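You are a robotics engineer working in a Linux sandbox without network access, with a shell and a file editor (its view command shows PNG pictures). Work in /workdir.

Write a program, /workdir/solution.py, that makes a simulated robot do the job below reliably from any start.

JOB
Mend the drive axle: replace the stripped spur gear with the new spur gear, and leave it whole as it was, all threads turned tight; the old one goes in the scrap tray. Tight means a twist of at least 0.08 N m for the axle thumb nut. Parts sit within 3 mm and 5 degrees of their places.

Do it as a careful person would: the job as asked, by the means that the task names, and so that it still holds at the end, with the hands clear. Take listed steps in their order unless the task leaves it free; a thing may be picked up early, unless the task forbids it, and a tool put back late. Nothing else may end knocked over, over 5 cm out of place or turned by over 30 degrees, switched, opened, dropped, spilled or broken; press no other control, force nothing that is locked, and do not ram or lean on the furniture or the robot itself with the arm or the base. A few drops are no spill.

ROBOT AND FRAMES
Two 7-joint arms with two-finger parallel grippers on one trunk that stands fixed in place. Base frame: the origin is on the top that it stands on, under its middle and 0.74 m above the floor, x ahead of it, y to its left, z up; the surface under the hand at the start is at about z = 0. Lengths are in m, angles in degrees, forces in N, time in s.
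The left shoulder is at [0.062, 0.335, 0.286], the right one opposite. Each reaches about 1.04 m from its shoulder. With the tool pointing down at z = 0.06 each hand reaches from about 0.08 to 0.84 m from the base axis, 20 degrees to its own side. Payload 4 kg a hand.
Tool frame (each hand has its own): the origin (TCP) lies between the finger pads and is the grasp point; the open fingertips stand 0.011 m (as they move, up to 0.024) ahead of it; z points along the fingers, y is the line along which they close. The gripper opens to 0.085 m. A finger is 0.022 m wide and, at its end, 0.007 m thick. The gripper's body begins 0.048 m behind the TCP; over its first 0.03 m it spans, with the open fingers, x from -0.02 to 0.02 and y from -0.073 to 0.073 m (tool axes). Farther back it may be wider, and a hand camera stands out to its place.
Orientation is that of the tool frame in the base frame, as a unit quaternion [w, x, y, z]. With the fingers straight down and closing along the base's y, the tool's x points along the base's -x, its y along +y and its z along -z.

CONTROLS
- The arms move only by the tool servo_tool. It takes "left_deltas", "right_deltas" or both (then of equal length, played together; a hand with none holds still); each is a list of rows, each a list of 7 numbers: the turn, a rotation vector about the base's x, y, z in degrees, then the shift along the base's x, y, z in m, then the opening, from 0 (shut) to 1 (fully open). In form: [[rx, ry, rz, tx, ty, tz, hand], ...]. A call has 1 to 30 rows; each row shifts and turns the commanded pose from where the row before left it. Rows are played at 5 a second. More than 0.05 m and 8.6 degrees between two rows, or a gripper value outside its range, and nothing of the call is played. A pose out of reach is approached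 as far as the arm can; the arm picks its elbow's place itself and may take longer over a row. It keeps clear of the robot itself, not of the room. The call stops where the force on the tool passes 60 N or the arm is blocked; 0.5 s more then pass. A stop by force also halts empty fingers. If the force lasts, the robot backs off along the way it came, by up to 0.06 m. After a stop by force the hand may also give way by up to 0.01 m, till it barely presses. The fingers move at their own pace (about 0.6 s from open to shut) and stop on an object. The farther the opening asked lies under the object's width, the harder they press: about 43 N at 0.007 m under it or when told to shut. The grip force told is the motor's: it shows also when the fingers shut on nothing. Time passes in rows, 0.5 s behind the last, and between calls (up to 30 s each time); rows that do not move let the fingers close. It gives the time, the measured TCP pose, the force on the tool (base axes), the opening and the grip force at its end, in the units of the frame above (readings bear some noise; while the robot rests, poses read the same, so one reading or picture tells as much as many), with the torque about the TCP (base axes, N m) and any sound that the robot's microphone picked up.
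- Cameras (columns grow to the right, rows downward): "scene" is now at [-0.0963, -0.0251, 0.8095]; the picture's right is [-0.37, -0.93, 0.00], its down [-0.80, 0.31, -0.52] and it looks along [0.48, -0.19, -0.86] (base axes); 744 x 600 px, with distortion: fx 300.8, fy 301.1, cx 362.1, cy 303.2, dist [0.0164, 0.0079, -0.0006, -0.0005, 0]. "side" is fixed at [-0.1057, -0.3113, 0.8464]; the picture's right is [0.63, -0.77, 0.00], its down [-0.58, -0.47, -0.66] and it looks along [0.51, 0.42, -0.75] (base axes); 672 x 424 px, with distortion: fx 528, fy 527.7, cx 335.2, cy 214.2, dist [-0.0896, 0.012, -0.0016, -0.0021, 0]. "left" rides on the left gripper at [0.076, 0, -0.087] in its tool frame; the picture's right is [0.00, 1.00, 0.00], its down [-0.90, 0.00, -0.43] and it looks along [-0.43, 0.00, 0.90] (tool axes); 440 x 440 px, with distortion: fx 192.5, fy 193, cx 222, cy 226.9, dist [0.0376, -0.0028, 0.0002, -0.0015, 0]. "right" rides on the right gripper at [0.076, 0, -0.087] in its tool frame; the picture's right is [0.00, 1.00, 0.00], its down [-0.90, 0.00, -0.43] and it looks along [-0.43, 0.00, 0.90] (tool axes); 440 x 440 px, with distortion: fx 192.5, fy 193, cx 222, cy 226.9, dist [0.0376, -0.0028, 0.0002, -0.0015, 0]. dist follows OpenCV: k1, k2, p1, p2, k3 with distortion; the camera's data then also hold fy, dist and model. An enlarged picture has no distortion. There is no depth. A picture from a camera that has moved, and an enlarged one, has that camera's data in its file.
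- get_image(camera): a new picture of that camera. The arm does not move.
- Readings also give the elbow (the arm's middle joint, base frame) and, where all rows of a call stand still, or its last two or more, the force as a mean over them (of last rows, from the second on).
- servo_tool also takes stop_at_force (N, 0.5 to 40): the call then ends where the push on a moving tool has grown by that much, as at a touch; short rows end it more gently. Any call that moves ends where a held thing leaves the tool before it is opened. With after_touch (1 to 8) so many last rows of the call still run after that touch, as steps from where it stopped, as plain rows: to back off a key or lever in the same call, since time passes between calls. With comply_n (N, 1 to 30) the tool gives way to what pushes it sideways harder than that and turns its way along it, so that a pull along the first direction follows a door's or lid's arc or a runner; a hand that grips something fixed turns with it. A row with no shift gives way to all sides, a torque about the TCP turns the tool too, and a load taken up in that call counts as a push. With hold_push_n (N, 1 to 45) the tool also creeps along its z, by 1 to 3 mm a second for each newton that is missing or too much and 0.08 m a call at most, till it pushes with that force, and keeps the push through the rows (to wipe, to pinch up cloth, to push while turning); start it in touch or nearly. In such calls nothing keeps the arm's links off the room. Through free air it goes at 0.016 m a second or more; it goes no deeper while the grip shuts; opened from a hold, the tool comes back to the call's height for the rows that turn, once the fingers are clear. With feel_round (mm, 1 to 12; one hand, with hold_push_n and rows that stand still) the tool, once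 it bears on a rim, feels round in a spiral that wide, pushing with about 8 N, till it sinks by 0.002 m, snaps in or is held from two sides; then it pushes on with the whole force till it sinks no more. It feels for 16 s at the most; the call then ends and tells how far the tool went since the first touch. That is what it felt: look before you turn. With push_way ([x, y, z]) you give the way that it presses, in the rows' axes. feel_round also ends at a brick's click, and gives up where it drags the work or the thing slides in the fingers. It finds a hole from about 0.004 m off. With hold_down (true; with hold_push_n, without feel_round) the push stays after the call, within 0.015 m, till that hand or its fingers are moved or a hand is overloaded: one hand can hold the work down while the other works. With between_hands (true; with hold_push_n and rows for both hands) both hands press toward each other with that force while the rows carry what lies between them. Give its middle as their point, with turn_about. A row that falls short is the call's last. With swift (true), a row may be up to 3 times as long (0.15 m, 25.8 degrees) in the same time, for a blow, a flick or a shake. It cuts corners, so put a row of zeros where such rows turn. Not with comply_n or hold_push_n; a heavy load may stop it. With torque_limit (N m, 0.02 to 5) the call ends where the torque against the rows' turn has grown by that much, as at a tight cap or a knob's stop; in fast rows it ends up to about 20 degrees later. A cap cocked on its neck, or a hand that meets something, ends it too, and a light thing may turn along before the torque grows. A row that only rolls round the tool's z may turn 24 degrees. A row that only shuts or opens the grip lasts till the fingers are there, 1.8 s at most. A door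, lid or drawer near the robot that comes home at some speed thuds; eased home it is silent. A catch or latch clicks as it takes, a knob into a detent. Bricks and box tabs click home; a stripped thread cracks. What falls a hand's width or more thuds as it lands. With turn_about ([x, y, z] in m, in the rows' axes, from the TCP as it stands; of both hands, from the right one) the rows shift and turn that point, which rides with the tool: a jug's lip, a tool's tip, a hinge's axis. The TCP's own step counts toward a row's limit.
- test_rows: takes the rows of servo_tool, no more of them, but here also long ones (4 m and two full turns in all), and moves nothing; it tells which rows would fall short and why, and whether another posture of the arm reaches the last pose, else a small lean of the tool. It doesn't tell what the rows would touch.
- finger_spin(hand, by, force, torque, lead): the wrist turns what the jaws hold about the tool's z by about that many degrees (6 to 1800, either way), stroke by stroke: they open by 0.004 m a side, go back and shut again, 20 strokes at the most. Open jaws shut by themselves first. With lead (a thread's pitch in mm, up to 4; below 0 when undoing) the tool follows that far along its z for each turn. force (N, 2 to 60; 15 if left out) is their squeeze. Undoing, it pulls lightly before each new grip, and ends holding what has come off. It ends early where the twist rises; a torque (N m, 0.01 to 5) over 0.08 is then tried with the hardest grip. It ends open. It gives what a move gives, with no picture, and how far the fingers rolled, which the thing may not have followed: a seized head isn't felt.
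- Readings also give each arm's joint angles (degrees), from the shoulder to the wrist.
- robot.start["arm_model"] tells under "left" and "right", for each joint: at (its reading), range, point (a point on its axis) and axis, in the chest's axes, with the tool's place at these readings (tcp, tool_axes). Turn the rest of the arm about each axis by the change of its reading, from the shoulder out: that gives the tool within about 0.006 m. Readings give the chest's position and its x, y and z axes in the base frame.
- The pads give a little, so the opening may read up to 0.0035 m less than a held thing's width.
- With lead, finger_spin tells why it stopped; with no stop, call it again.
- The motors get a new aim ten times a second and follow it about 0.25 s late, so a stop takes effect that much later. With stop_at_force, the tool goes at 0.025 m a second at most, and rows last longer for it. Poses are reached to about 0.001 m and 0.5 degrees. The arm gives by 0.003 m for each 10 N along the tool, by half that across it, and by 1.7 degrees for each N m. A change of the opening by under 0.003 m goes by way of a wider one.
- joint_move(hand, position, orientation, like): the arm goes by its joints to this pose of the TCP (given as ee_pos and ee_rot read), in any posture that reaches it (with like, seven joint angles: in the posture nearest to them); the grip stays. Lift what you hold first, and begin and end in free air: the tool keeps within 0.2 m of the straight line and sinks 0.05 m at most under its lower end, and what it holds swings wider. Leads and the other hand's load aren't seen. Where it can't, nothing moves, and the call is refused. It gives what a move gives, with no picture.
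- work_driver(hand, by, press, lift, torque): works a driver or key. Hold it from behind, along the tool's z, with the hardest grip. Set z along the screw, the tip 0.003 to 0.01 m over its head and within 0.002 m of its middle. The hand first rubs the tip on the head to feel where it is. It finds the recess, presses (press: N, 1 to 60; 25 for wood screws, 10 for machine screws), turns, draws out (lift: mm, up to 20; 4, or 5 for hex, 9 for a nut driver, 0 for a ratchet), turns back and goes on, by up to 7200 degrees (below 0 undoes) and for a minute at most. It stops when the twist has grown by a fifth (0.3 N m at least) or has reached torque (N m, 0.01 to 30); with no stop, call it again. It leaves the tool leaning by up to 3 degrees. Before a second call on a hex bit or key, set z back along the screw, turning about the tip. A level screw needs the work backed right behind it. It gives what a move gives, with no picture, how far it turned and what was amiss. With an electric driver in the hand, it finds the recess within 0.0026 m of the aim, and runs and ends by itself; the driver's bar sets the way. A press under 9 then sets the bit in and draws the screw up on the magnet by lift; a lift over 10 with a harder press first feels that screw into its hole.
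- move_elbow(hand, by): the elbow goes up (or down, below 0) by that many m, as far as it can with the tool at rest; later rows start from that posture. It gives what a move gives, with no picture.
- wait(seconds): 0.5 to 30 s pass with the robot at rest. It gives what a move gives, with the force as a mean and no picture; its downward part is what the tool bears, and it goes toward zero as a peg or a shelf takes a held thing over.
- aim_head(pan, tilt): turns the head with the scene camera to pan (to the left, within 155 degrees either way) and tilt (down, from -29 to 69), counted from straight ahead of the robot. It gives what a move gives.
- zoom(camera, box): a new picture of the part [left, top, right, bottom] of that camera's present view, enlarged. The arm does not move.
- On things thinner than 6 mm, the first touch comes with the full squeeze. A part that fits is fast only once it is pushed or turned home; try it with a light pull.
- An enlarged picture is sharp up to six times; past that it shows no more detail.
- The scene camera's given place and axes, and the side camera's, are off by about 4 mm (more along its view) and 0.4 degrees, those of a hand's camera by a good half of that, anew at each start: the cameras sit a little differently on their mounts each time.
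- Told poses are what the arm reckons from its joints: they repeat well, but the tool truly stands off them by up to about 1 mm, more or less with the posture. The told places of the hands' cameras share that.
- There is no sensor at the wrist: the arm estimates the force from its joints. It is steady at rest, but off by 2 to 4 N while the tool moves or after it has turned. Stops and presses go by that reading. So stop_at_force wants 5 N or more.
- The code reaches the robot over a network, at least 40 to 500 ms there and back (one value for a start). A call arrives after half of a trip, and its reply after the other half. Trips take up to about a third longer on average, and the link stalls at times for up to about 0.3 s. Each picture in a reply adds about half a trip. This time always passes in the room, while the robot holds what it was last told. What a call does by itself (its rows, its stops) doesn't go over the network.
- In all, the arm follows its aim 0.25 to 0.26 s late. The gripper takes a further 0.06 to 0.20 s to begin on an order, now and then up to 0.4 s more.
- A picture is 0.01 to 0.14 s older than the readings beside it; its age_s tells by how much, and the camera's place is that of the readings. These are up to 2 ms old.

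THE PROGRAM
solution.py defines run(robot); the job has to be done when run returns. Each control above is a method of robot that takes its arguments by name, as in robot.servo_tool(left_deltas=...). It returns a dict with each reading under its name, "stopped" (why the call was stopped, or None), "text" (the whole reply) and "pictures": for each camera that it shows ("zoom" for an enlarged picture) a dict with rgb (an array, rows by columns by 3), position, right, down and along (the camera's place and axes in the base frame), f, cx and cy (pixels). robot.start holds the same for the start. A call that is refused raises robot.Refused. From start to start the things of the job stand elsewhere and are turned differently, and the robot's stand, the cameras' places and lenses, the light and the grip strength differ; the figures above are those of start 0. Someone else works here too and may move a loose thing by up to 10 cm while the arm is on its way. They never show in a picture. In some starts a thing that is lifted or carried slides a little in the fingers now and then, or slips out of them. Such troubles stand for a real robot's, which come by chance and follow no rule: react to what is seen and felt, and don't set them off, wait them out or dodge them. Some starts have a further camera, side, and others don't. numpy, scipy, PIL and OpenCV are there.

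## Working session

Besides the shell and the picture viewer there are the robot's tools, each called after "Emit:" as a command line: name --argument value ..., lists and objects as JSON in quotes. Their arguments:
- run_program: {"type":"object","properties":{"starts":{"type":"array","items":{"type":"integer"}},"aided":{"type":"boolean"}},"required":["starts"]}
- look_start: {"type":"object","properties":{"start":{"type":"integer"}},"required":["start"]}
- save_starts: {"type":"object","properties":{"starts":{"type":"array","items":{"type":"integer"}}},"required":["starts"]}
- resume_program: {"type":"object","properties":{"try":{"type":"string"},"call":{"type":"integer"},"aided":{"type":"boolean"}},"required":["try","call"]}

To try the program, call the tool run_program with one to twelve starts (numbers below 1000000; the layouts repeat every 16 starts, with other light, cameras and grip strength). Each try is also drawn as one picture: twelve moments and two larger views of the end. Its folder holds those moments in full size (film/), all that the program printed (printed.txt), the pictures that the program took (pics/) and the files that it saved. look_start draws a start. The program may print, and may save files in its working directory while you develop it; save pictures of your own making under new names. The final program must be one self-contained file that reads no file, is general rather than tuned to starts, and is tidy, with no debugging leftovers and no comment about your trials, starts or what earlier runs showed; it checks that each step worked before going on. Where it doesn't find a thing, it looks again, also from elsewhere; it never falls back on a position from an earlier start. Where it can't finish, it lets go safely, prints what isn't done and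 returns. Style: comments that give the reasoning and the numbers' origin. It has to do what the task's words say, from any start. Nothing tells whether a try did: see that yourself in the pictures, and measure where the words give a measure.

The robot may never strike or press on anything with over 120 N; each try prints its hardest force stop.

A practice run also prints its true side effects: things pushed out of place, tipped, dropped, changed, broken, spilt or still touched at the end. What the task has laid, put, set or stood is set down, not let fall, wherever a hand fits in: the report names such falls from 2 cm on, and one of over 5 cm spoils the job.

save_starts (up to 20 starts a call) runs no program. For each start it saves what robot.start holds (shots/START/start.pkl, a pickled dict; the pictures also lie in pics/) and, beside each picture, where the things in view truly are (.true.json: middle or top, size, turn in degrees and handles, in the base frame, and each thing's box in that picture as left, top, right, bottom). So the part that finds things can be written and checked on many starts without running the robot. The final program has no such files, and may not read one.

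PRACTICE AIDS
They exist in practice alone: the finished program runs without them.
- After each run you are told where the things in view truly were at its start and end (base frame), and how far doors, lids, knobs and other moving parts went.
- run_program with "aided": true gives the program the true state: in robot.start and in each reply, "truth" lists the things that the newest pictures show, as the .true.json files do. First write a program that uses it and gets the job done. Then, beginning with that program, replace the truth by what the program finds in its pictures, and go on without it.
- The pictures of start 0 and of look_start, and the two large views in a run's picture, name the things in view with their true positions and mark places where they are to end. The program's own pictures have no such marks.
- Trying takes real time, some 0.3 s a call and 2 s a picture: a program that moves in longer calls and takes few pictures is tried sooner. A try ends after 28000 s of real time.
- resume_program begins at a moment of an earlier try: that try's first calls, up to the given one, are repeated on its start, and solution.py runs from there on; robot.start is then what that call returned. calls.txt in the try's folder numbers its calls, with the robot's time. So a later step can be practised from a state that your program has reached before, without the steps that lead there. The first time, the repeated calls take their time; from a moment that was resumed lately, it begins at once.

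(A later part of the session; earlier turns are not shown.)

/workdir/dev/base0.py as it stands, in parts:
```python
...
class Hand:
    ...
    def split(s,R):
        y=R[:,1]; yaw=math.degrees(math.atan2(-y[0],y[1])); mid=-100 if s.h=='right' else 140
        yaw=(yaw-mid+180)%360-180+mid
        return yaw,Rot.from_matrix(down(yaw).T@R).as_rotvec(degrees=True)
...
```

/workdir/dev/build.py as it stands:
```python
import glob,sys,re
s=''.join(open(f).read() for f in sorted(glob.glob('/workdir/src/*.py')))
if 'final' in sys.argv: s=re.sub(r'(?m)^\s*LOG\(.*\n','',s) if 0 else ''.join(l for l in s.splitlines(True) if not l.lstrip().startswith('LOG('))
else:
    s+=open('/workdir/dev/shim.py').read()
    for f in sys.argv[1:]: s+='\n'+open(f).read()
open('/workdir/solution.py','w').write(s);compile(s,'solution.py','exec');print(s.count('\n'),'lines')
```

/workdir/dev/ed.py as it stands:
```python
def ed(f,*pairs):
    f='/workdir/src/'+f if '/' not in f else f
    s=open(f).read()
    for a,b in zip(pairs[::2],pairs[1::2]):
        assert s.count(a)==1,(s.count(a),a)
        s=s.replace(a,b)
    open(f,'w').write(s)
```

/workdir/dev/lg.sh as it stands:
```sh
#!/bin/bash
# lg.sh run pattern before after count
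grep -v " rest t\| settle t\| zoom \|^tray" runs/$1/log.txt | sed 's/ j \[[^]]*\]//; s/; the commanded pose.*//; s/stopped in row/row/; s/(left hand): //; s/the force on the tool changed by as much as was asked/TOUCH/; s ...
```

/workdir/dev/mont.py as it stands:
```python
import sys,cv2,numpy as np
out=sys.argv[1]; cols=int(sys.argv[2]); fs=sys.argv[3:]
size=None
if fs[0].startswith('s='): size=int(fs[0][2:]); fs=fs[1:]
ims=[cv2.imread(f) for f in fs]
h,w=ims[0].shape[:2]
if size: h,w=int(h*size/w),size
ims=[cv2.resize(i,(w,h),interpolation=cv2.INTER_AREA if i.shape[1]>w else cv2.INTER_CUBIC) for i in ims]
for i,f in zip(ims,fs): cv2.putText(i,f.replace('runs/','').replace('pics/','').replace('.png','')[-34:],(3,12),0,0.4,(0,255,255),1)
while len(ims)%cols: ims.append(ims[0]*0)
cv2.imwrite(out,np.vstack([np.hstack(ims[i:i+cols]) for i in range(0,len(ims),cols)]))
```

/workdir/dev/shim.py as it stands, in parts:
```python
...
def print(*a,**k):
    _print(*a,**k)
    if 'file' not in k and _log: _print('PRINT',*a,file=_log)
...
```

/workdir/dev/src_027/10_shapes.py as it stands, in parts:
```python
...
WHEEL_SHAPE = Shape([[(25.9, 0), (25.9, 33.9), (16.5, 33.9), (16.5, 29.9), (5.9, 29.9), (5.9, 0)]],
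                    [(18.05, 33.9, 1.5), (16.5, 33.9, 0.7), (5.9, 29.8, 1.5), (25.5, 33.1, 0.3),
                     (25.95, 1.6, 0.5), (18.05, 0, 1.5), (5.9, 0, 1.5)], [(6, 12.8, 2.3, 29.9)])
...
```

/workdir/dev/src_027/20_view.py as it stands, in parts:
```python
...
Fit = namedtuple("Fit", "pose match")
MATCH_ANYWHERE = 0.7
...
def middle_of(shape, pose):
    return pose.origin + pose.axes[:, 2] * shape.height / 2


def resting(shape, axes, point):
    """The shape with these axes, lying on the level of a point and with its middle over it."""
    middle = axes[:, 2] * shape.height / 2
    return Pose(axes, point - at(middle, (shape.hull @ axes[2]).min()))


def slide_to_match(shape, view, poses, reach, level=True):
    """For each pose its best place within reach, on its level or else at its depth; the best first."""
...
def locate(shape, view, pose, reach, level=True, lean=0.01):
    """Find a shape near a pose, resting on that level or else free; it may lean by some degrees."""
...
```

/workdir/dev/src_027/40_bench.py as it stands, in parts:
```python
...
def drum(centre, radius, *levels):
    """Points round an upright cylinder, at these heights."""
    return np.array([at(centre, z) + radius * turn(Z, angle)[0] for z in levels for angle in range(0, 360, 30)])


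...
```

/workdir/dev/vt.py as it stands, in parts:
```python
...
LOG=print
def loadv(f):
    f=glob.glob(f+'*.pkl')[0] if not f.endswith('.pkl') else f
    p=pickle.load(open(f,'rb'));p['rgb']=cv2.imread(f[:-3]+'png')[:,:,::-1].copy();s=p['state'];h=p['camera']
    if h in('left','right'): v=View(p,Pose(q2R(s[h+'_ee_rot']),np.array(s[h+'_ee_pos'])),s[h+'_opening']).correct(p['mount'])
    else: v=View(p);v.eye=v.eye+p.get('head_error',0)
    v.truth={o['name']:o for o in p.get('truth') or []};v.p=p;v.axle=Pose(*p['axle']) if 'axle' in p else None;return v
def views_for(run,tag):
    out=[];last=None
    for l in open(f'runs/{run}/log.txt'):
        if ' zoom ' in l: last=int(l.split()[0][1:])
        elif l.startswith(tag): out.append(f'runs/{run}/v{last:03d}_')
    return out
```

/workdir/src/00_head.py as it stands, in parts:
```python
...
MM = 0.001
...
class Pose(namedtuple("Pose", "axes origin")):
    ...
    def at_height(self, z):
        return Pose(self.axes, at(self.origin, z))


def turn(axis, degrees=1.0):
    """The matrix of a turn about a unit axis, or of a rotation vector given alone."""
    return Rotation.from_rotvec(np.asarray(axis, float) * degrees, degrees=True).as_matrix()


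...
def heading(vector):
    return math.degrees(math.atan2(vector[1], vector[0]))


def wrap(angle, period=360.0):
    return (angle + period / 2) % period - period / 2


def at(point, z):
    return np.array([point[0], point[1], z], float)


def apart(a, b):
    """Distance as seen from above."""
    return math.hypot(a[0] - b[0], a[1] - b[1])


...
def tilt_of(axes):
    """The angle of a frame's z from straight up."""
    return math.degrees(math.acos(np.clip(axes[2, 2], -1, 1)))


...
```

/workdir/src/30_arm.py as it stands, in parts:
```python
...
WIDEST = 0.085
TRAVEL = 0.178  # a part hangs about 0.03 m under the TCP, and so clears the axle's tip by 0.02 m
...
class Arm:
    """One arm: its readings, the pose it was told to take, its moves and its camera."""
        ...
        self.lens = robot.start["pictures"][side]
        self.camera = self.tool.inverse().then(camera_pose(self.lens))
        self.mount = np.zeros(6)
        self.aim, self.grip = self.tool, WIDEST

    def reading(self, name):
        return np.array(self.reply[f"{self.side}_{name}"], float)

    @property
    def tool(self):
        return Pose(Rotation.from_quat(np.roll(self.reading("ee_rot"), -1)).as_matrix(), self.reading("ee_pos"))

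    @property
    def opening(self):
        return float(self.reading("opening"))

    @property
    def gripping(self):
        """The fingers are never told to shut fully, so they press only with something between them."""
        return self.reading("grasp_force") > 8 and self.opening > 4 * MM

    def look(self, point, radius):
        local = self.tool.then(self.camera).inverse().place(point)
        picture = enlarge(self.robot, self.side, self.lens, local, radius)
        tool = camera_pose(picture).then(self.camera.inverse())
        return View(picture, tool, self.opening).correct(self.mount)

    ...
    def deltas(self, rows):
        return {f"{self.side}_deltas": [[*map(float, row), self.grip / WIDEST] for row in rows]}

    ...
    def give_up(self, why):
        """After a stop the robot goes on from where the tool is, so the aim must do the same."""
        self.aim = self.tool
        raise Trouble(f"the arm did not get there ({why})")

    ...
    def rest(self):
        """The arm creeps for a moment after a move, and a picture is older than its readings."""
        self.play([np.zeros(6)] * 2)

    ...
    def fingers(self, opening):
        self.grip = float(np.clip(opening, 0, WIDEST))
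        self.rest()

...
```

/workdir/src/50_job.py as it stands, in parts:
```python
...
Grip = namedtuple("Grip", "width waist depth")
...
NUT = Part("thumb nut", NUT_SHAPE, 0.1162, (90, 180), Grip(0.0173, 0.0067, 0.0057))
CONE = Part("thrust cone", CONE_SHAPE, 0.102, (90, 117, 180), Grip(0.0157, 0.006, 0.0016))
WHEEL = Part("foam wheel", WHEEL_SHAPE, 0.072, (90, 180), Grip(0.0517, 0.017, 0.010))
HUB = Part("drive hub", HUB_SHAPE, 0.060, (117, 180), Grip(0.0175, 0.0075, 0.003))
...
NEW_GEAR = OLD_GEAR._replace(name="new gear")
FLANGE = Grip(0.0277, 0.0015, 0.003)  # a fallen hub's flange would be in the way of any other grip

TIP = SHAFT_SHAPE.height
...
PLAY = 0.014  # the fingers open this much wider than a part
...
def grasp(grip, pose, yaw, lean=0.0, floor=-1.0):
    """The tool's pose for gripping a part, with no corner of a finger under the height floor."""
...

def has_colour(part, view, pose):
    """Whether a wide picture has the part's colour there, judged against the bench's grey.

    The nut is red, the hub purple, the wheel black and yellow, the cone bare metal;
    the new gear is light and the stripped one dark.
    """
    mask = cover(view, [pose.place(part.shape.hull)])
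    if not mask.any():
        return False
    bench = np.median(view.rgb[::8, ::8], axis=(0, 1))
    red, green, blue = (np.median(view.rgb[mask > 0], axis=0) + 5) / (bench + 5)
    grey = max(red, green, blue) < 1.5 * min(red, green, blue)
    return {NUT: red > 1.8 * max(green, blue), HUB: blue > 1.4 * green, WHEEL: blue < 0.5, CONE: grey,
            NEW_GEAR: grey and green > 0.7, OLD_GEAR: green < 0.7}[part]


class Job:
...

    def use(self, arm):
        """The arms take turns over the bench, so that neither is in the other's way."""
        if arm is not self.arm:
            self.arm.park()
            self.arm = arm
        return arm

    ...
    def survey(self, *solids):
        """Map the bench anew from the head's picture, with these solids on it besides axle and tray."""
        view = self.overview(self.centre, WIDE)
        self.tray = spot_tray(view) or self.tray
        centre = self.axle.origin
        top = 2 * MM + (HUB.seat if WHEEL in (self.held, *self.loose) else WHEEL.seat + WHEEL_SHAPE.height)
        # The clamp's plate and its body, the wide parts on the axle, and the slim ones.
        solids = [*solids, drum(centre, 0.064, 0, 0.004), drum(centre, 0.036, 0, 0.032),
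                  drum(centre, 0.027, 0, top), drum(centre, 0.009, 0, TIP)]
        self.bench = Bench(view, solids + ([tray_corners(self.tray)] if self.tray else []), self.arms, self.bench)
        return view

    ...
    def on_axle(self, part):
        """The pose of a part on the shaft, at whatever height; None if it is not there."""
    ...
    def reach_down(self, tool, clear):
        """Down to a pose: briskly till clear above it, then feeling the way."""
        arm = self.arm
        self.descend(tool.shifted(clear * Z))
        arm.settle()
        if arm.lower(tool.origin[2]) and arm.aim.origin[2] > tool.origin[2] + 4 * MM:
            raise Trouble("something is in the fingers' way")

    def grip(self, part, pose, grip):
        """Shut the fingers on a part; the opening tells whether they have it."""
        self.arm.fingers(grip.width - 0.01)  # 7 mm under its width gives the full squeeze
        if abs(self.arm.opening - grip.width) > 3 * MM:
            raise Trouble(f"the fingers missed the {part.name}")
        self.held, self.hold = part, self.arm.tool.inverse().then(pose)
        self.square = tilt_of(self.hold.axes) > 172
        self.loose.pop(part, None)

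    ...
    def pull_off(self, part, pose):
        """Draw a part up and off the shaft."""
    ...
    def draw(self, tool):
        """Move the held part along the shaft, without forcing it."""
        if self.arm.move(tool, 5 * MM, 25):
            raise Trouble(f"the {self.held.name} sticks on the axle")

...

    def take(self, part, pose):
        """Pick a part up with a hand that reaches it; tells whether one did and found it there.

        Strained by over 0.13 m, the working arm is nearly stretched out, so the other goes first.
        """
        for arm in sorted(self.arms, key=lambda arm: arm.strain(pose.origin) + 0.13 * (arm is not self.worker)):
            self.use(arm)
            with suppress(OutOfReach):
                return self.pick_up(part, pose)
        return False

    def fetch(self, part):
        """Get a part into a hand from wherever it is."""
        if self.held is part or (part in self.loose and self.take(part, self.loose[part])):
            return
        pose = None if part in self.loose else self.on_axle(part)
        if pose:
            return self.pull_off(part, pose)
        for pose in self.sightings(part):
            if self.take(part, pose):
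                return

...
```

Emit:
resume_program --try "027_start22739" --call 106 --aided true

```text
start 22739: the program ran to its end; ended at 741 s after 242 calls; force stops 0; side effects: none; picture: runs/029_start22739/film.png
truly, at the start (base frame, m): new spur gear middle [0.35, -0.268, 0.005], turned 35.0 degrees; foam wheel middle [0.327, -0.07, 0.089], turned -90.0 degrees; thrust cone middle [0.327, -0.07, 0.109], turned -90.0 degrees; axle thumb nut middle [0.327, -0.07, 0.122], turned -90.0 degrees; stripped spur gear middle [0.327, -0.07, 0.055], turned -90.0 degrees; scrap top [0.347, 0.095, 0.004], turned -87.0 degrees; drive axle leaflet middle [0.561, 0.039, 0.133], turned -85.0 degrees; scrap tray middle [0.347, 0.095, 0.013], turned -87.0 degrees; blue pit towel middle [0.34, -0.637, 0.021], its own corners [[0.305, -0.599, 0.001], [0.255, -0.708, 0.002], [0.491, -0.642, 0.001], [0.352, -0.528, 0.001]], 26% lying open
truly, at the end (base frame, m): new spur gear middle [0.35, -0.268, 0.005], turned 35.0 degrees; drive hub middle [0.327, -0.07, 0.07], turned -90.0 degrees; foam wheel middle [0.327, -0.07, 0.089], turned -90.0 degrees; thrust cone middle [0.325, -0.081, 0.112], turned -81.0 degrees; axle thumb nut middle [0.211, -0.092, 0.006], turned 140.0 degrees; stripped spur gear middle [0.327, -0.07, 0.055], turned -90.0 degrees; scrap top [0.347, 0.095, 0.004], turned -87.0 degrees; scrap tray middle [0.347, 0.095, 0.013], turned -87.0 degrees; drive axle leaflet middle [0.561, 0.039, 0.133], turned -85.0 degrees; upper wishbone middle [0.33, 0.296, 0.004], turned -94.0 degrees; lower wishbone middle [0.243, 0.326, 0.023], turned -87.0 degrees; cross brace middle [0.412, 0.32, 0.004], turned -85.0 degrees
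Trying again: the thrust cone is not to be found within reach.
Trying again: the thrust cone is not to be found within reach.
Trying again: the thrust cone is not to be found within reach.
Trying again: the thrust cone is not to be found within reach.
Trying again: the thrust cone is not to be found within reach.
Stopped: the thrust cone is not to be found within reach. Not done: take off the thrust cone; take off the foam wheel; take off the drive hub; lay the stripped gear in the scrap tray; put on the new gear; put on the drive hub; put on the foam wheel; put on the thrust cone; put on the thumb nut; see that the stripped gear is still in the tray.
```

```bash
cd /workdir && R=runs/029_start22739; grep -v " rest t\| settle t\|^tray" $R/log.txt | sed 's/ j \[[^]]*\]//; s/  */ /g' | head -50 | cut -c1-170; python dev/mont.py /tmp/m.png 3 s=480 $(ls $R/v*.png | head -6)
```

```text
 #79 zoom scene survey
 TRUE new spur gear [0.35, -0.268, 0.005] 35.0 0
 TRUE foam wheel [0.327, -0.069, 0.089] -90.0 0
 TRUE thrust cone [0.325, -0.084, 0.113] -83.0 0
 TRUE axle thumb nut [0.211, -0.092, 0.006] 140.0 0
 TRUE stripped spur gear [0.327, -0.07, 0.055] -90.0 0
 TRUE scrap tray [0.347, 0.095, 0.013] -87.0 0
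 TRUE drive axle leaflet [0.561, 0.039, 0.133] -85.0 0
===== take off the thrust cone
 #80 move t 393.0 [327.9 -70.4 176.9] F [-0.2, -0.8, -0.7] o 0.0853 g 0.2 | 
 #83 zoom left on_axle
on_axle thrust cone 0.22 [ 0.12 -0.53 6.05] 5.08
 #84 move t 397.7 [327.3 -70.3 228. ] F [-0.6, 0.6, -0.3] o 0.0853 g 0.1 | 
 #85 take_posture t 401.9 [252.9 38.5 854.9] F [-1.9, 0.0, -3.0] o 0.0853 g 0.0 | 
 #86 zoom scene survey
sighted thrust cone [390. -98. -0.] 1
 #87 zoom scene survey
 #88 take_posture t 410.1 [327.3 -70.2 227.8] F [-0.2, 0.2, -0.6] o 0.0853 g 0.1 | 
 #89 move t 411.5 [327.6 -70.9 178. ] F [0.0, 0.3, -0.5] o 0.0853 g 0.0 | 
choose left [390. -98. 29.] 0.0 [(15, 0, 0.0)] 1
 #92 move t 415.1 [389.4 -99. 178.2] F [0.2, 0.1, -1.4] o 0.0439 g 0.1 | 
 #93 move t 416.8 [389.7 -98.3 81.9] F [0.0, -0.4, -0.1] o 0.0439 g 0.1 | 
 #95 zoom left study
pick thrust cone [(0.41, 117, 0), (0.3, 117, 6), (0.16, 115, -8), (0.21, 90, -99), (0.18, 90, -89), (0.21, 90, -120), (0.13, 0, -67), (0.12, 180, 150)]
 #97 move t 421.6 [389.2 -99. 178.3] F [0.9, -0.1, -2.2] o 0.0439 g 0.1 | 
 #98 move t 423.5 [283.5 -6.7 220.1] F [-0.3, -0.1, 0.5] o 0.0439 g 0.0 | 
 #99 zoom left view_from_above
 TRUE drive hub [0.327, -0.069, 0.07] -90.0 0
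 #101 move t 426.0 [319.5 -17.5 220.7] F [-0.3, 0.6, 0.2] o 0.0439 g 0.0 | 
 #102 zoom left view_from_above
sighted thrust cone [303. -90. 0.] 1
 #103 zoom scene survey
choose left [300. -93. 31.] 19.1 [(-75, 12, 52.7)] 1
 #106 move t 433.7 [299.6 -93.3 178.6] F [-0.9, 2.2, -1.0] o 0.0439 g 0.1 | 
 #107 move t 435.4 [298.7 -92.5 83. ] F [-1.6, 2.3, -1.6] o 0.0439 g 0.0 | 
 #109 zoom left study
 TRUE foam wheel [0.327, -0.07, 0.089] -90.0 0
 TRUE thrust cone [0.325, -0.081, 0.112] -81.0 29
pick thrust cone [(0.3, 90, 0), (0.32, 90, -180), (0.25, 90, 102), (0.23, 119, 44), (0.27, 119, 58), (0.21, 115, 78), (0.21, 180, 35), (0.28, 0, -158)]
 #111 move t 440.2 [299.2 -92.8 178.6] F [-1.6, 1.8, -1.8] o 0.0439 g 0.0 | 
 #112 move t 443.9 [299.3 127.4 219.7] F [-0.6, -0.3, -0.5] o 0.0439 g 0.0 | 
 #113 zoom left view_from_above
 #115 move t 448.1 [ 264. -145.8 219.7] F [0.1, 0.6, -0.1] o 0.0439 g 0.1 | 
 #116 zoom left view_from_above
sighted thrust cone [194. 42. 0.] 0
 #117 zoom scene survey
choose left [194. 42. 29.] 0.0 [(0, 0, 0.0)] 1
 #120 move t 454.8 [192.5 43.5 178. ] F [0.6, -1.3, -0.2] o 0.0439 g 0.1 | 
 #121 move t 456.5 [192.8 42.9 82.4] F [-0.4, 0.7, -0.6] o 0.0439 g 0.0 | 
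 #123 zoom left study
```

View /tmp/m.png

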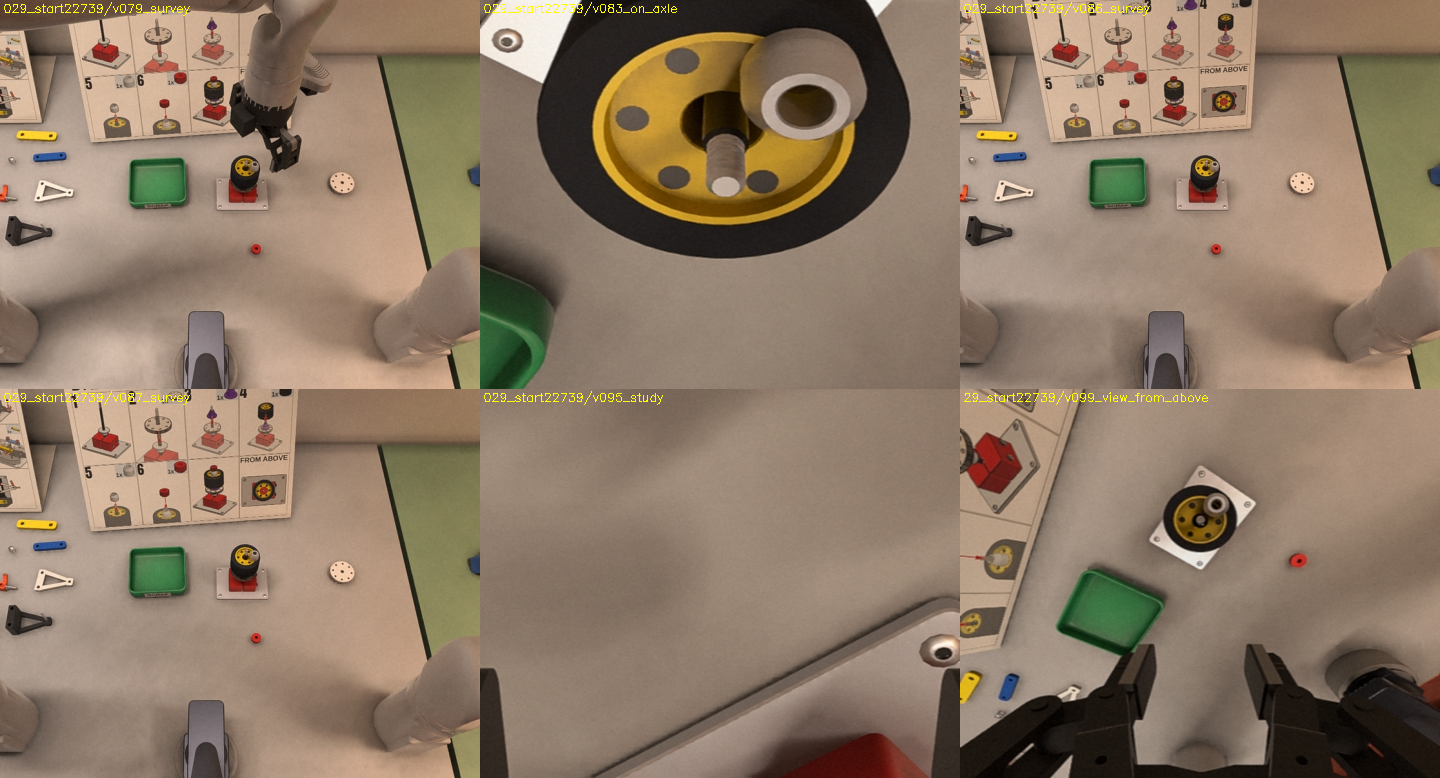

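```bash
cd /workdir && cat dev/vt.py && python - <<'E'
import sys;sys.path.insert(0,'dev')
from ed import ed
ed('50_job.py',
'''FLANGE = Grip(0.0277, 0.0015, 0.003)  # a fallen hub's flange would be in the way of any other grip
''',
'''FLANGE = Grip(0.0277, 0.0015, 0.003)  # a fallen hub's flange would be in the way of any other grip
''',
'''def has_colour(''',
'''def tumbled(shape, view, centre, reach):
    """The best fit of a shape that lies at any tilt beside the shaft, on the level of a centre."""
    ways = [turn(Z, yaw) @ turn(Y, tilt) for tilt in range(0, 181, 20)
            for yaw in np.linspace(0, 360, 1 + int(18 * math.sin(math.radians(tilt))), endpoint=False)]
    ranked = slide_to_match(shape, view, [resting(shape, axes, centre) for axes in ways], reach)
    beside = [pose for pose, _ in ranked if 0.008 < apart(middle_of(shape, pose), centre) < reach]
    fits = [locate(shape, view, pose, 3 * MM, False, 10) for pose in beside[:5]]
    return max(fits, key=lambda fit: fit.match, default=Fit(None, 0.0))


def has_colour(''',
'''    def use(self, arm):
''',
'''    @property
    def shelf(self):
        """The top of the wide parts on the axle."""
        return HUB.seat if WHEEL in (self.held, *self.loose) else WHEEL.seat + WHEEL_SHAPE.height

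    def use(self, arm):
''',
'''        top = 2 * MM + (HUB.seat if WHEEL in (self.held, *self.loose) else WHEEL.seat + WHEEL_SHAPE.height)
''','',
'drum(centre, 0.027, 0, top)','drum(centre, 0.027, 0, self.shelf + 2 * MM)',
'''    def grip(self, part, pose, grip):
        """Shut the fingers on a part; the opening tells whether they have it."""
        self.arm.fingers(grip.width - 0.01)  # 7 mm under its width gives the full squeeze
        if abs(self.arm.opening - grip.width) > 3 * MM:
''',
'''    def grip(self, part, pose, grip, leeway=3 * MM):
        """Shut the fingers on a part; the opening tells whether they have it."""
        self.arm.fingers(grip.width - leeway - 7 * MM)  # 7 mm under its width gives the full squeeze
        if abs(self.arm.opening - grip.width) > leeway:
''',
'''    def take(self, part, pose):
''',
'''    def pick_off_shelf(self, part):
        """Take a small part that has fallen onto the wheel or the gear; tells whether it lay there."""
        arm, centre = self.arm, at(self.axle.origin, self.shelf)
        pose, match = tumbled(part.shape, arm.look(centre, 0.04), centre, WHEEL_SHAPE.radius)
        LOG("shelf", part.name, round(match, 2), pose and ((middle_of(part.shape, pose) - centre) / MM, round(tilt_of(pose.axes))))
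        if match < MATCH_ANYWHERE - 0.1:
            return False
        # However it lies, it is 11 to 28 mm wide.  The fingers close past the shaft, not toward it.
        grip, outward = Grip(0.019, part.shape.height / 2, 0.005), arm.outward(centre)
        yaw = outward + wrap(heading(middle_of(part.shape, pose) - centre) - outward, 180)
        arm.fingers(2 * part.shape.radius + PLAY)
        self.reach_down(grasp(grip, pose, yaw, floor=self.shelf + MM), 0.03)
        self.grip(part, pose, grip, 0.01)
        self.square = False
        self.draw(arm.aim.at_height(TRAVEL))
        return True

    def take(self, part, pose):
''',
'''        pose = None if part in self.loose else self.on_axle(part)
        if pose:
            return self.pull_off(part, pose)
''',
'''        if part not in self.loose:
            pose = self.on_axle(part)
            if pose:
                return self.pull_off(part, pose)
            if part in (NUT, CONE, HUB) and self.pick_off_shelf(part):
                return
''')
E
python dev/build.py runs/028_start22739/state03*
```

```text
import pickle,glob,sys,time
for f in sorted(glob.glob('/workdir/src/*.py')): exec(compile(open(f).read(),f,'exec'))
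def q2R(q): return Rotation.from_quat([q[1],q[2],q[3],q[0]]).as_matrix()
def load(f,h='right'):
    p=pickle.load(open(f,'rb'));s=p.get('state')
    v=View(p,Pose(q2R(s[h+'_ee_rot']),np.array(s[h+'_ee_pos'])),s[h+'_opening']) if s else View(p)
    v.truth={o['name']:o for o in p.get('truth') or []};return v
def draw(v,shape=None,pose=None,txt='',size=440,crop=None):
    im=(255*(v.rgb[:,:,::-1]/255.)**0.7).astype('uint8');o=np.zeros(2)
    if crop:
        c=np.clip(v.pixels(middle_of(shape,pose)),crop,v.size-crop).astype(int);o=c-crop;im=im[o[1]:o[1]+2*crop,o[0]:o[0]+2*crop]
    k=size/im.shape[1];im=cv2.resize(im,None,fx=k,fy=k,interpolation=cv2.INTER_CUBIC if k>1 else cv2.INTER_AREA)
    if shape is not None:
        _,px,n,w=v.expected(shape,pose)
        if len(px):
            c=v.nearest_edges(px,n,1.0)[1]
            for p,ci in zip(px,c): cv2.circle(im,tuple(np.round(((p-o+.5)*k-.5)*16).astype(int).tolist()),16,(0,255,0) if ci>.4 else (255,0,0),-1,cv2.LINE_AA,4)
    cv2.putText(im,txt,(3,14),0,0.45,(0,0,0),3);cv2.putText(im,txt,(3,14),0,0.45,(0,255,255),1);return im
def mont(ims,cols,f='/workdir/pics/a.png'):
    h=max(i.shape[0] for i in ims);w=max(i.shape[1] for i in ims)
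    ims=[cv2.copyMakeBorder(i,0,h-i.shape[0],0,w-i.shape[1],0) for i in ims]
    while len(ims)%cols: ims.append(ims[0]*0)
    cv2.imwrite(f,np.vstack([np.hstack(ims[i:i+cols]) for i in range(0,len(ims),cols)]))
np.set_printoptions(precision=2,suppress=True,linewidth=180)
LOG=print
def loadv(f):
    f=glob.glob(f+'*.pkl')[0] if not f.endswith('.pkl') else f
    p=pickle.load(open(f,'rb'));p['rgb']=cv2.imread(f[:-3]+'png')[:,:,::-1].copy();s=p['state'];h=p['camera']
    if h in('left','right'): v=View(p,Pose(q2R(s[h+'_ee_rot']),np.array(s[h+'_ee_pos'])),s[h+'_opening']).correct(p['mount'])
    else: v=View(p);v.eye=v.eye+p.get('head_error',0)
    v.truth={o['name']:o for o in p.get('truth') or []};v.p=p;v.axle=Pose(*p['axle']) if 'axle' in p else None;return v
def views_for(run,tag):
    out=[];last=None
    for l in open(f'runs/{run}/log.txt'):
        if ' zoom ' in l: last=int(l.split()[0][1:])
        elif l.startswith(tag): out.append(f'runs/{run}/v{last:03d}_')
    return out
1693 lines
```

Emit:
resume_program --try "027_start22739" --call 106 --aided true

```text
start 22739: the program ran to its end; ended at 1163 s after 358 calls; force stops 0; side effects: none; picture: runs/030_start22739/film.png
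truly, at the start (base frame, m): new spur gear middle [0.35, -0.268, 0.005], turned 35.0 degrees; foam wheel middle [0.327, -0.07, 0.089], turned -90.0 degrees; thrust cone middle [0.327, -0.07, 0.109], turned -90.0 degrees; axle thumb nut middle [0.327, -0.07, 0.122], turned -90.0 degrees; stripped spur gear middle [0.327, -0.07, 0.055], turned -90.0 degrees; scrap top [0.347, 0.095, 0.004], turned -87.0 degrees; drive axle leaflet middle [0.561, 0.039, 0.133], turned -85.0 degrees; scrap tray middle [0.347, 0.095, 0.013], turned -87.0 degrees; blue pit towel middle [0.34, -0.637, 0.021], its own corners [[0.305, -0.599, 0.001], [0.255, -0.708, 0.002], [0.491, -0.642, 0.001], [0.352, -0.528, 0.001]], 26% lying open
truly, at the end (base frame, m): new spur gear middle [0.327, -0.07, 0.055], turned 45.0 degrees; foam wheel middle [0.327, -0.07, 0.089], turned -90.0 degrees; thrust cone middle [0.327, -0.07, 0.109], turned -41.0 degrees; axle thumb nut middle [0.327, -0.07, 0.122], turned 153.0 degrees; stripped spur gear middle [0.345, 0.096, 0.009], turned -87.0 degrees; scrap top [0.347, 0.095, 0.004], turned -87.0 degrees; scrap tray middle [0.347, 0.095, 0.013], turned -87.0 degrees; upper wishbone middle [0.33, 0.296, 0.004], turned -94.0 degrees; lower wishbone middle [0.243, 0.326, 0.023], turned -87.0 degrees; drive axle leaflet middle [0.561, 0.039, 0.133], turned -85.0 degrees; cross brace middle [0.412, 0.32, 0.004], turned -85.0 degrees; right steering block middle [0.328, 0.386, 0.009], turned -95.0 degrees; riser block middle [0.242, 0.41, 0.004], turned -86.0 degrees; bumper plate middle [0.464, 0.355, 0.004], turned -93.0 degrees; thumb nut middle [0.227, 0.465, 0.006], turned -90.0 degrees
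The axle is mended and the stripped gear lies in the scrap tray.
```

```bash
cd /workdir && dev/lg.sh 030_start22739 "^shelf" 3 28; cat > dev/t12.py <<'E'
exec(open('/workdir/dev/vt.py').read())
import os
for part,tag,top in((CONE,'on_axle foam',0.1059),(NUT,'on_axle thrust',0.1059),(HUB,'on_axle stripped',0.06),(HUB,'on_axle new',0.06)):
    out=[]
    for d in sorted(glob.glob('runs/02[68]_*')):
        for f in views_for(os.path.basename(d),tag)[:1]:
            v=loadv(f);t=time.time();out.append(tumbled(part.shape,v,at(v.axle.origin,top),0.026).match)
    print(part.name,tag,np.sort(out),round(time.time()-t,1))
E
python dev/t12.py
```

```text
 #80 move t 393.2 [326.6 -86.9 177.9] F [-0.8, 0.4, -0.7] o 0.0853 g 0.0 | 
 #81 move t 394.3 [328. -70.6 177.8] F [0.3, 0.0, -1.3] o 0.0853 g 0.0 | 
on_axle thrust cone 0.24 [ 0.01 -0.75 6.93] 5.73
shelf thrust cone 0.94 (array([ -1.95, -14.72, 8. ]), 0)
 #87 move t 403.9 [326. -85.3 162.5] F [-0.8, 0.7, -1.5] o 0.0303 g 0.0 | 
 #89 move t 409.4 [325.4 -85. 133.3] F [-0.5, 0.0, 0.4] o 0.0303 g 0.0 | 
 #91 move t 413.8 [325.4 -85.4 178.2] F [-1.2, -1.0, 0.5] o 0.016 g 43.1 | 
 TRUE foam wheel [0.327, -0.07, 0.089] -89.0 0
 TRUE thrust cone [0.326, -0.085, 0.158] -83.0 2
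hold thrust cone 0.24 [ 2.45 -0.22 24.11] was [-0.08 0.28 26.5 ] axis [-1.29 -1.12] False
 TRUE thrust cone [0.326, -0.085, 0.157] -83.0 2
choose left [ 304. -188. 27.] 3.6 [(0, 0, 0.0), (0, 0, 0.0)] 2
 #96 move t 419.6 [ 304.2 -188.5 178.1] F [-0.1, -0.6, 0.9] o 0.016 g 42.8 | 
 #97 move t 421.5 [ 304.6 -187.9 63.1] F [0.5, -0.4, 0.1] o 0.016 g 42.9 | 
 #98 move t 426.6 [ 303.8 -187.4 27.5] F [-0.9, -0.8, 0.2] o 0.016 g 43.2 | row 21 TOUCH
 #101 move t 432.2 [ 303.9 -187.9 178. ] F [-0.3, -0.5, -0.3] o 0.0296 g 0.2 | 
===== take off the foam wheel
 #102 move t 434.0 [327. -70. 178.] F [0.0, -0.9, 0.9] o 0.0296 g 0.0 | 
 TRUE thrust cone [0.304, -0.187, 0.007] -50.0 0
on_axle foam wheel 0.97 [0.21 0.32 0.19] 0.5
 #107 move t 443.4 [326.9 -70.7 178. ] F [-0.9, 0.0, 0.5] o 0.066 g 0.1 | 
 #108 move t 444.8 [327.3 -70.9 138.6] F [0.0, -0.3, 1.0] o 0.066 g 0.0 | 
 #112 move t 454.0 [326.6 -69.9 100.2] F [-0.6, 0.1, 1.2] o 0.066 g 0.0 | 
 #117 move t 461.8 [327.7 -70.1 111.2] F [-0.1, 0.3, -1.0] o 0.052 g 36.6 | 
 #118 stir t 468.1 [327.7 -70.4 110.4] F [-1.3, 0.3, 0.4] o 0.052 g 37.2 | 
 #119 move t 471.3 [327.6 -70.3 162.8] F [1.1, 0.6, -1.5] o 0.052 g 37.3 | 
 TRUE drive hub [0.327, -0.07, 0.07] -101.0 0
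 TRUE foam wheel [0.327, -0.069, 0.151] -89.0 1
hold foam wheel 0.83 [-0.36 0.11 28.89] was [-0.5 0.61 28.19] axis [0.54 1.04] False
choose left [230. 24. 29.] 24.1 [(0, 0, 0.0)] 1
 #124 move t 478.7 [328.1 -69.8 178.6] F [0.8, 1.5, 0.5] o 0.052 g 36.9 | 
 #125 move t 480.6 [230.8 24.2 178.7] F [1.4, 1.0, -1.7] o 0.052 g 36.8 | 
thrust cone on_axle foam [0.4  0.4  0.42 0.43 0.43 0.45 0.46 0.47 0.48 0.48 0.48 0.49 0.5  0.51 0.52] 1.1
thumb nut on_axle thrust [0.33 0.34 0.35 0.36 0.38 0.38 0.39 0.39 0.39 0.39 0.4  0.41 0.41 0.41 0.44] 1.9
drive hub on_axle stripped [0.27 0.27 0.31 0.31 0.31 0.32 0.32 0.32 0.32 0.34 0.35 0.35 0.35 0.36 0.4 ] 1.4
drive hub on_axle new [0.27 0.28 0.29 0.29 0.31 0.31 0.31 0.32 0.34 0.34 0.36 0.36 0.37 0.38 0.39] 1.5
```

```bash
cd /workdir && cat > dev/probe_mc.py <<'E'
import random
_move=Arm.move;_count={}
def _move2(a,pose,step=0.03,force=None):
    j=a.robot.job
    if j.held and a.gripping and sum(_count.values())<4 and not _count.get((j.held,j.k)) and j.k<12:
        rows=a.rows(pose,step);way=np.linalg.norm(pose.origin-a.aim.origin)
        if random.random()<(0.13 if apart(pose.origin,a.aim.origin)>0.03 else 0.07 if way>0.03 else 0.03):
            k=random.randrange(min(len(rows),26));_count[(j.held,j.k)]=1
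            d=a.deltas(rows[:k+3]+[np.zeros(6)]*2);key=list(d)[0];d[key]=d[key][:30]
            for r in d[key][k:]: r[6]=(a.opening+0.006)/WIDEST
            a.reply=a.robot.servo_tool(**d,**({'stop_at_force':force} if force else {}))
            LOG('DROPPED',j.held.name,((a.tool.origin-j.axle.origin)/MM).round());a.rest()
            a.give_up('probe '+j.held.name)
    return _move(a,pose,step,force)
Arm.move=_move2
E
cat > dev/drops.py <<'E'
import glob,sys,re
TN={'thumb nut':'axle thumb nut','new gear':'new spur gear','stripped gear':'stripped spur gear'}
for d in sorted(glob.glob(f'/workdir/runs/{sys.argv[1]}_*')):
    L=open(d+'/log.txt').read().split('\n');print(d.split('/')[-1],'OK' if any('is mended' in l for l in L) else 'FAIL')
    idx=[i for i,l in enumerate(L) if l.startswith('DROPPED') or (l.startswith('PRINT') and 'left the tool' in l)]
    for i in idx:
        end=next((k for k in range(i+1,len(L)) if L[k].startswith('=====') or k in idx),len(L));seg=L[i:end]
        step=[l for l in L[:i] if l.startswith('=====')][-1]
        name=next(n for n in('thumb nut','thrust cone','foam wheel','drive hub','new gear','stripped gear') if n in step)
        tr=[l.split(TN.get(name,name))[1] for l in seg if 'TRUE '+TN.get(name,name) in l]
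        num=[int(l.split()[0][1:]) for l in seg if l.startswith('  #')]
        print('  ',f'#{num[0]}+{num[-1]-num[0]}',re.sub(' +',' ',L[i][8:50]),'->',tr[:1],'sighted',sum(l.startswith('sighted') for l in seg),'right' if any(l.startswith('choose right') for l in seg) else '',
              sorted({l[20:75] for l in seg[1:] if l.startswith('PRINT Trying') and 'probe' not in l}) or '')
E
python dev/build.py dev/probe_mc.py
```

```text
1706 lines
```

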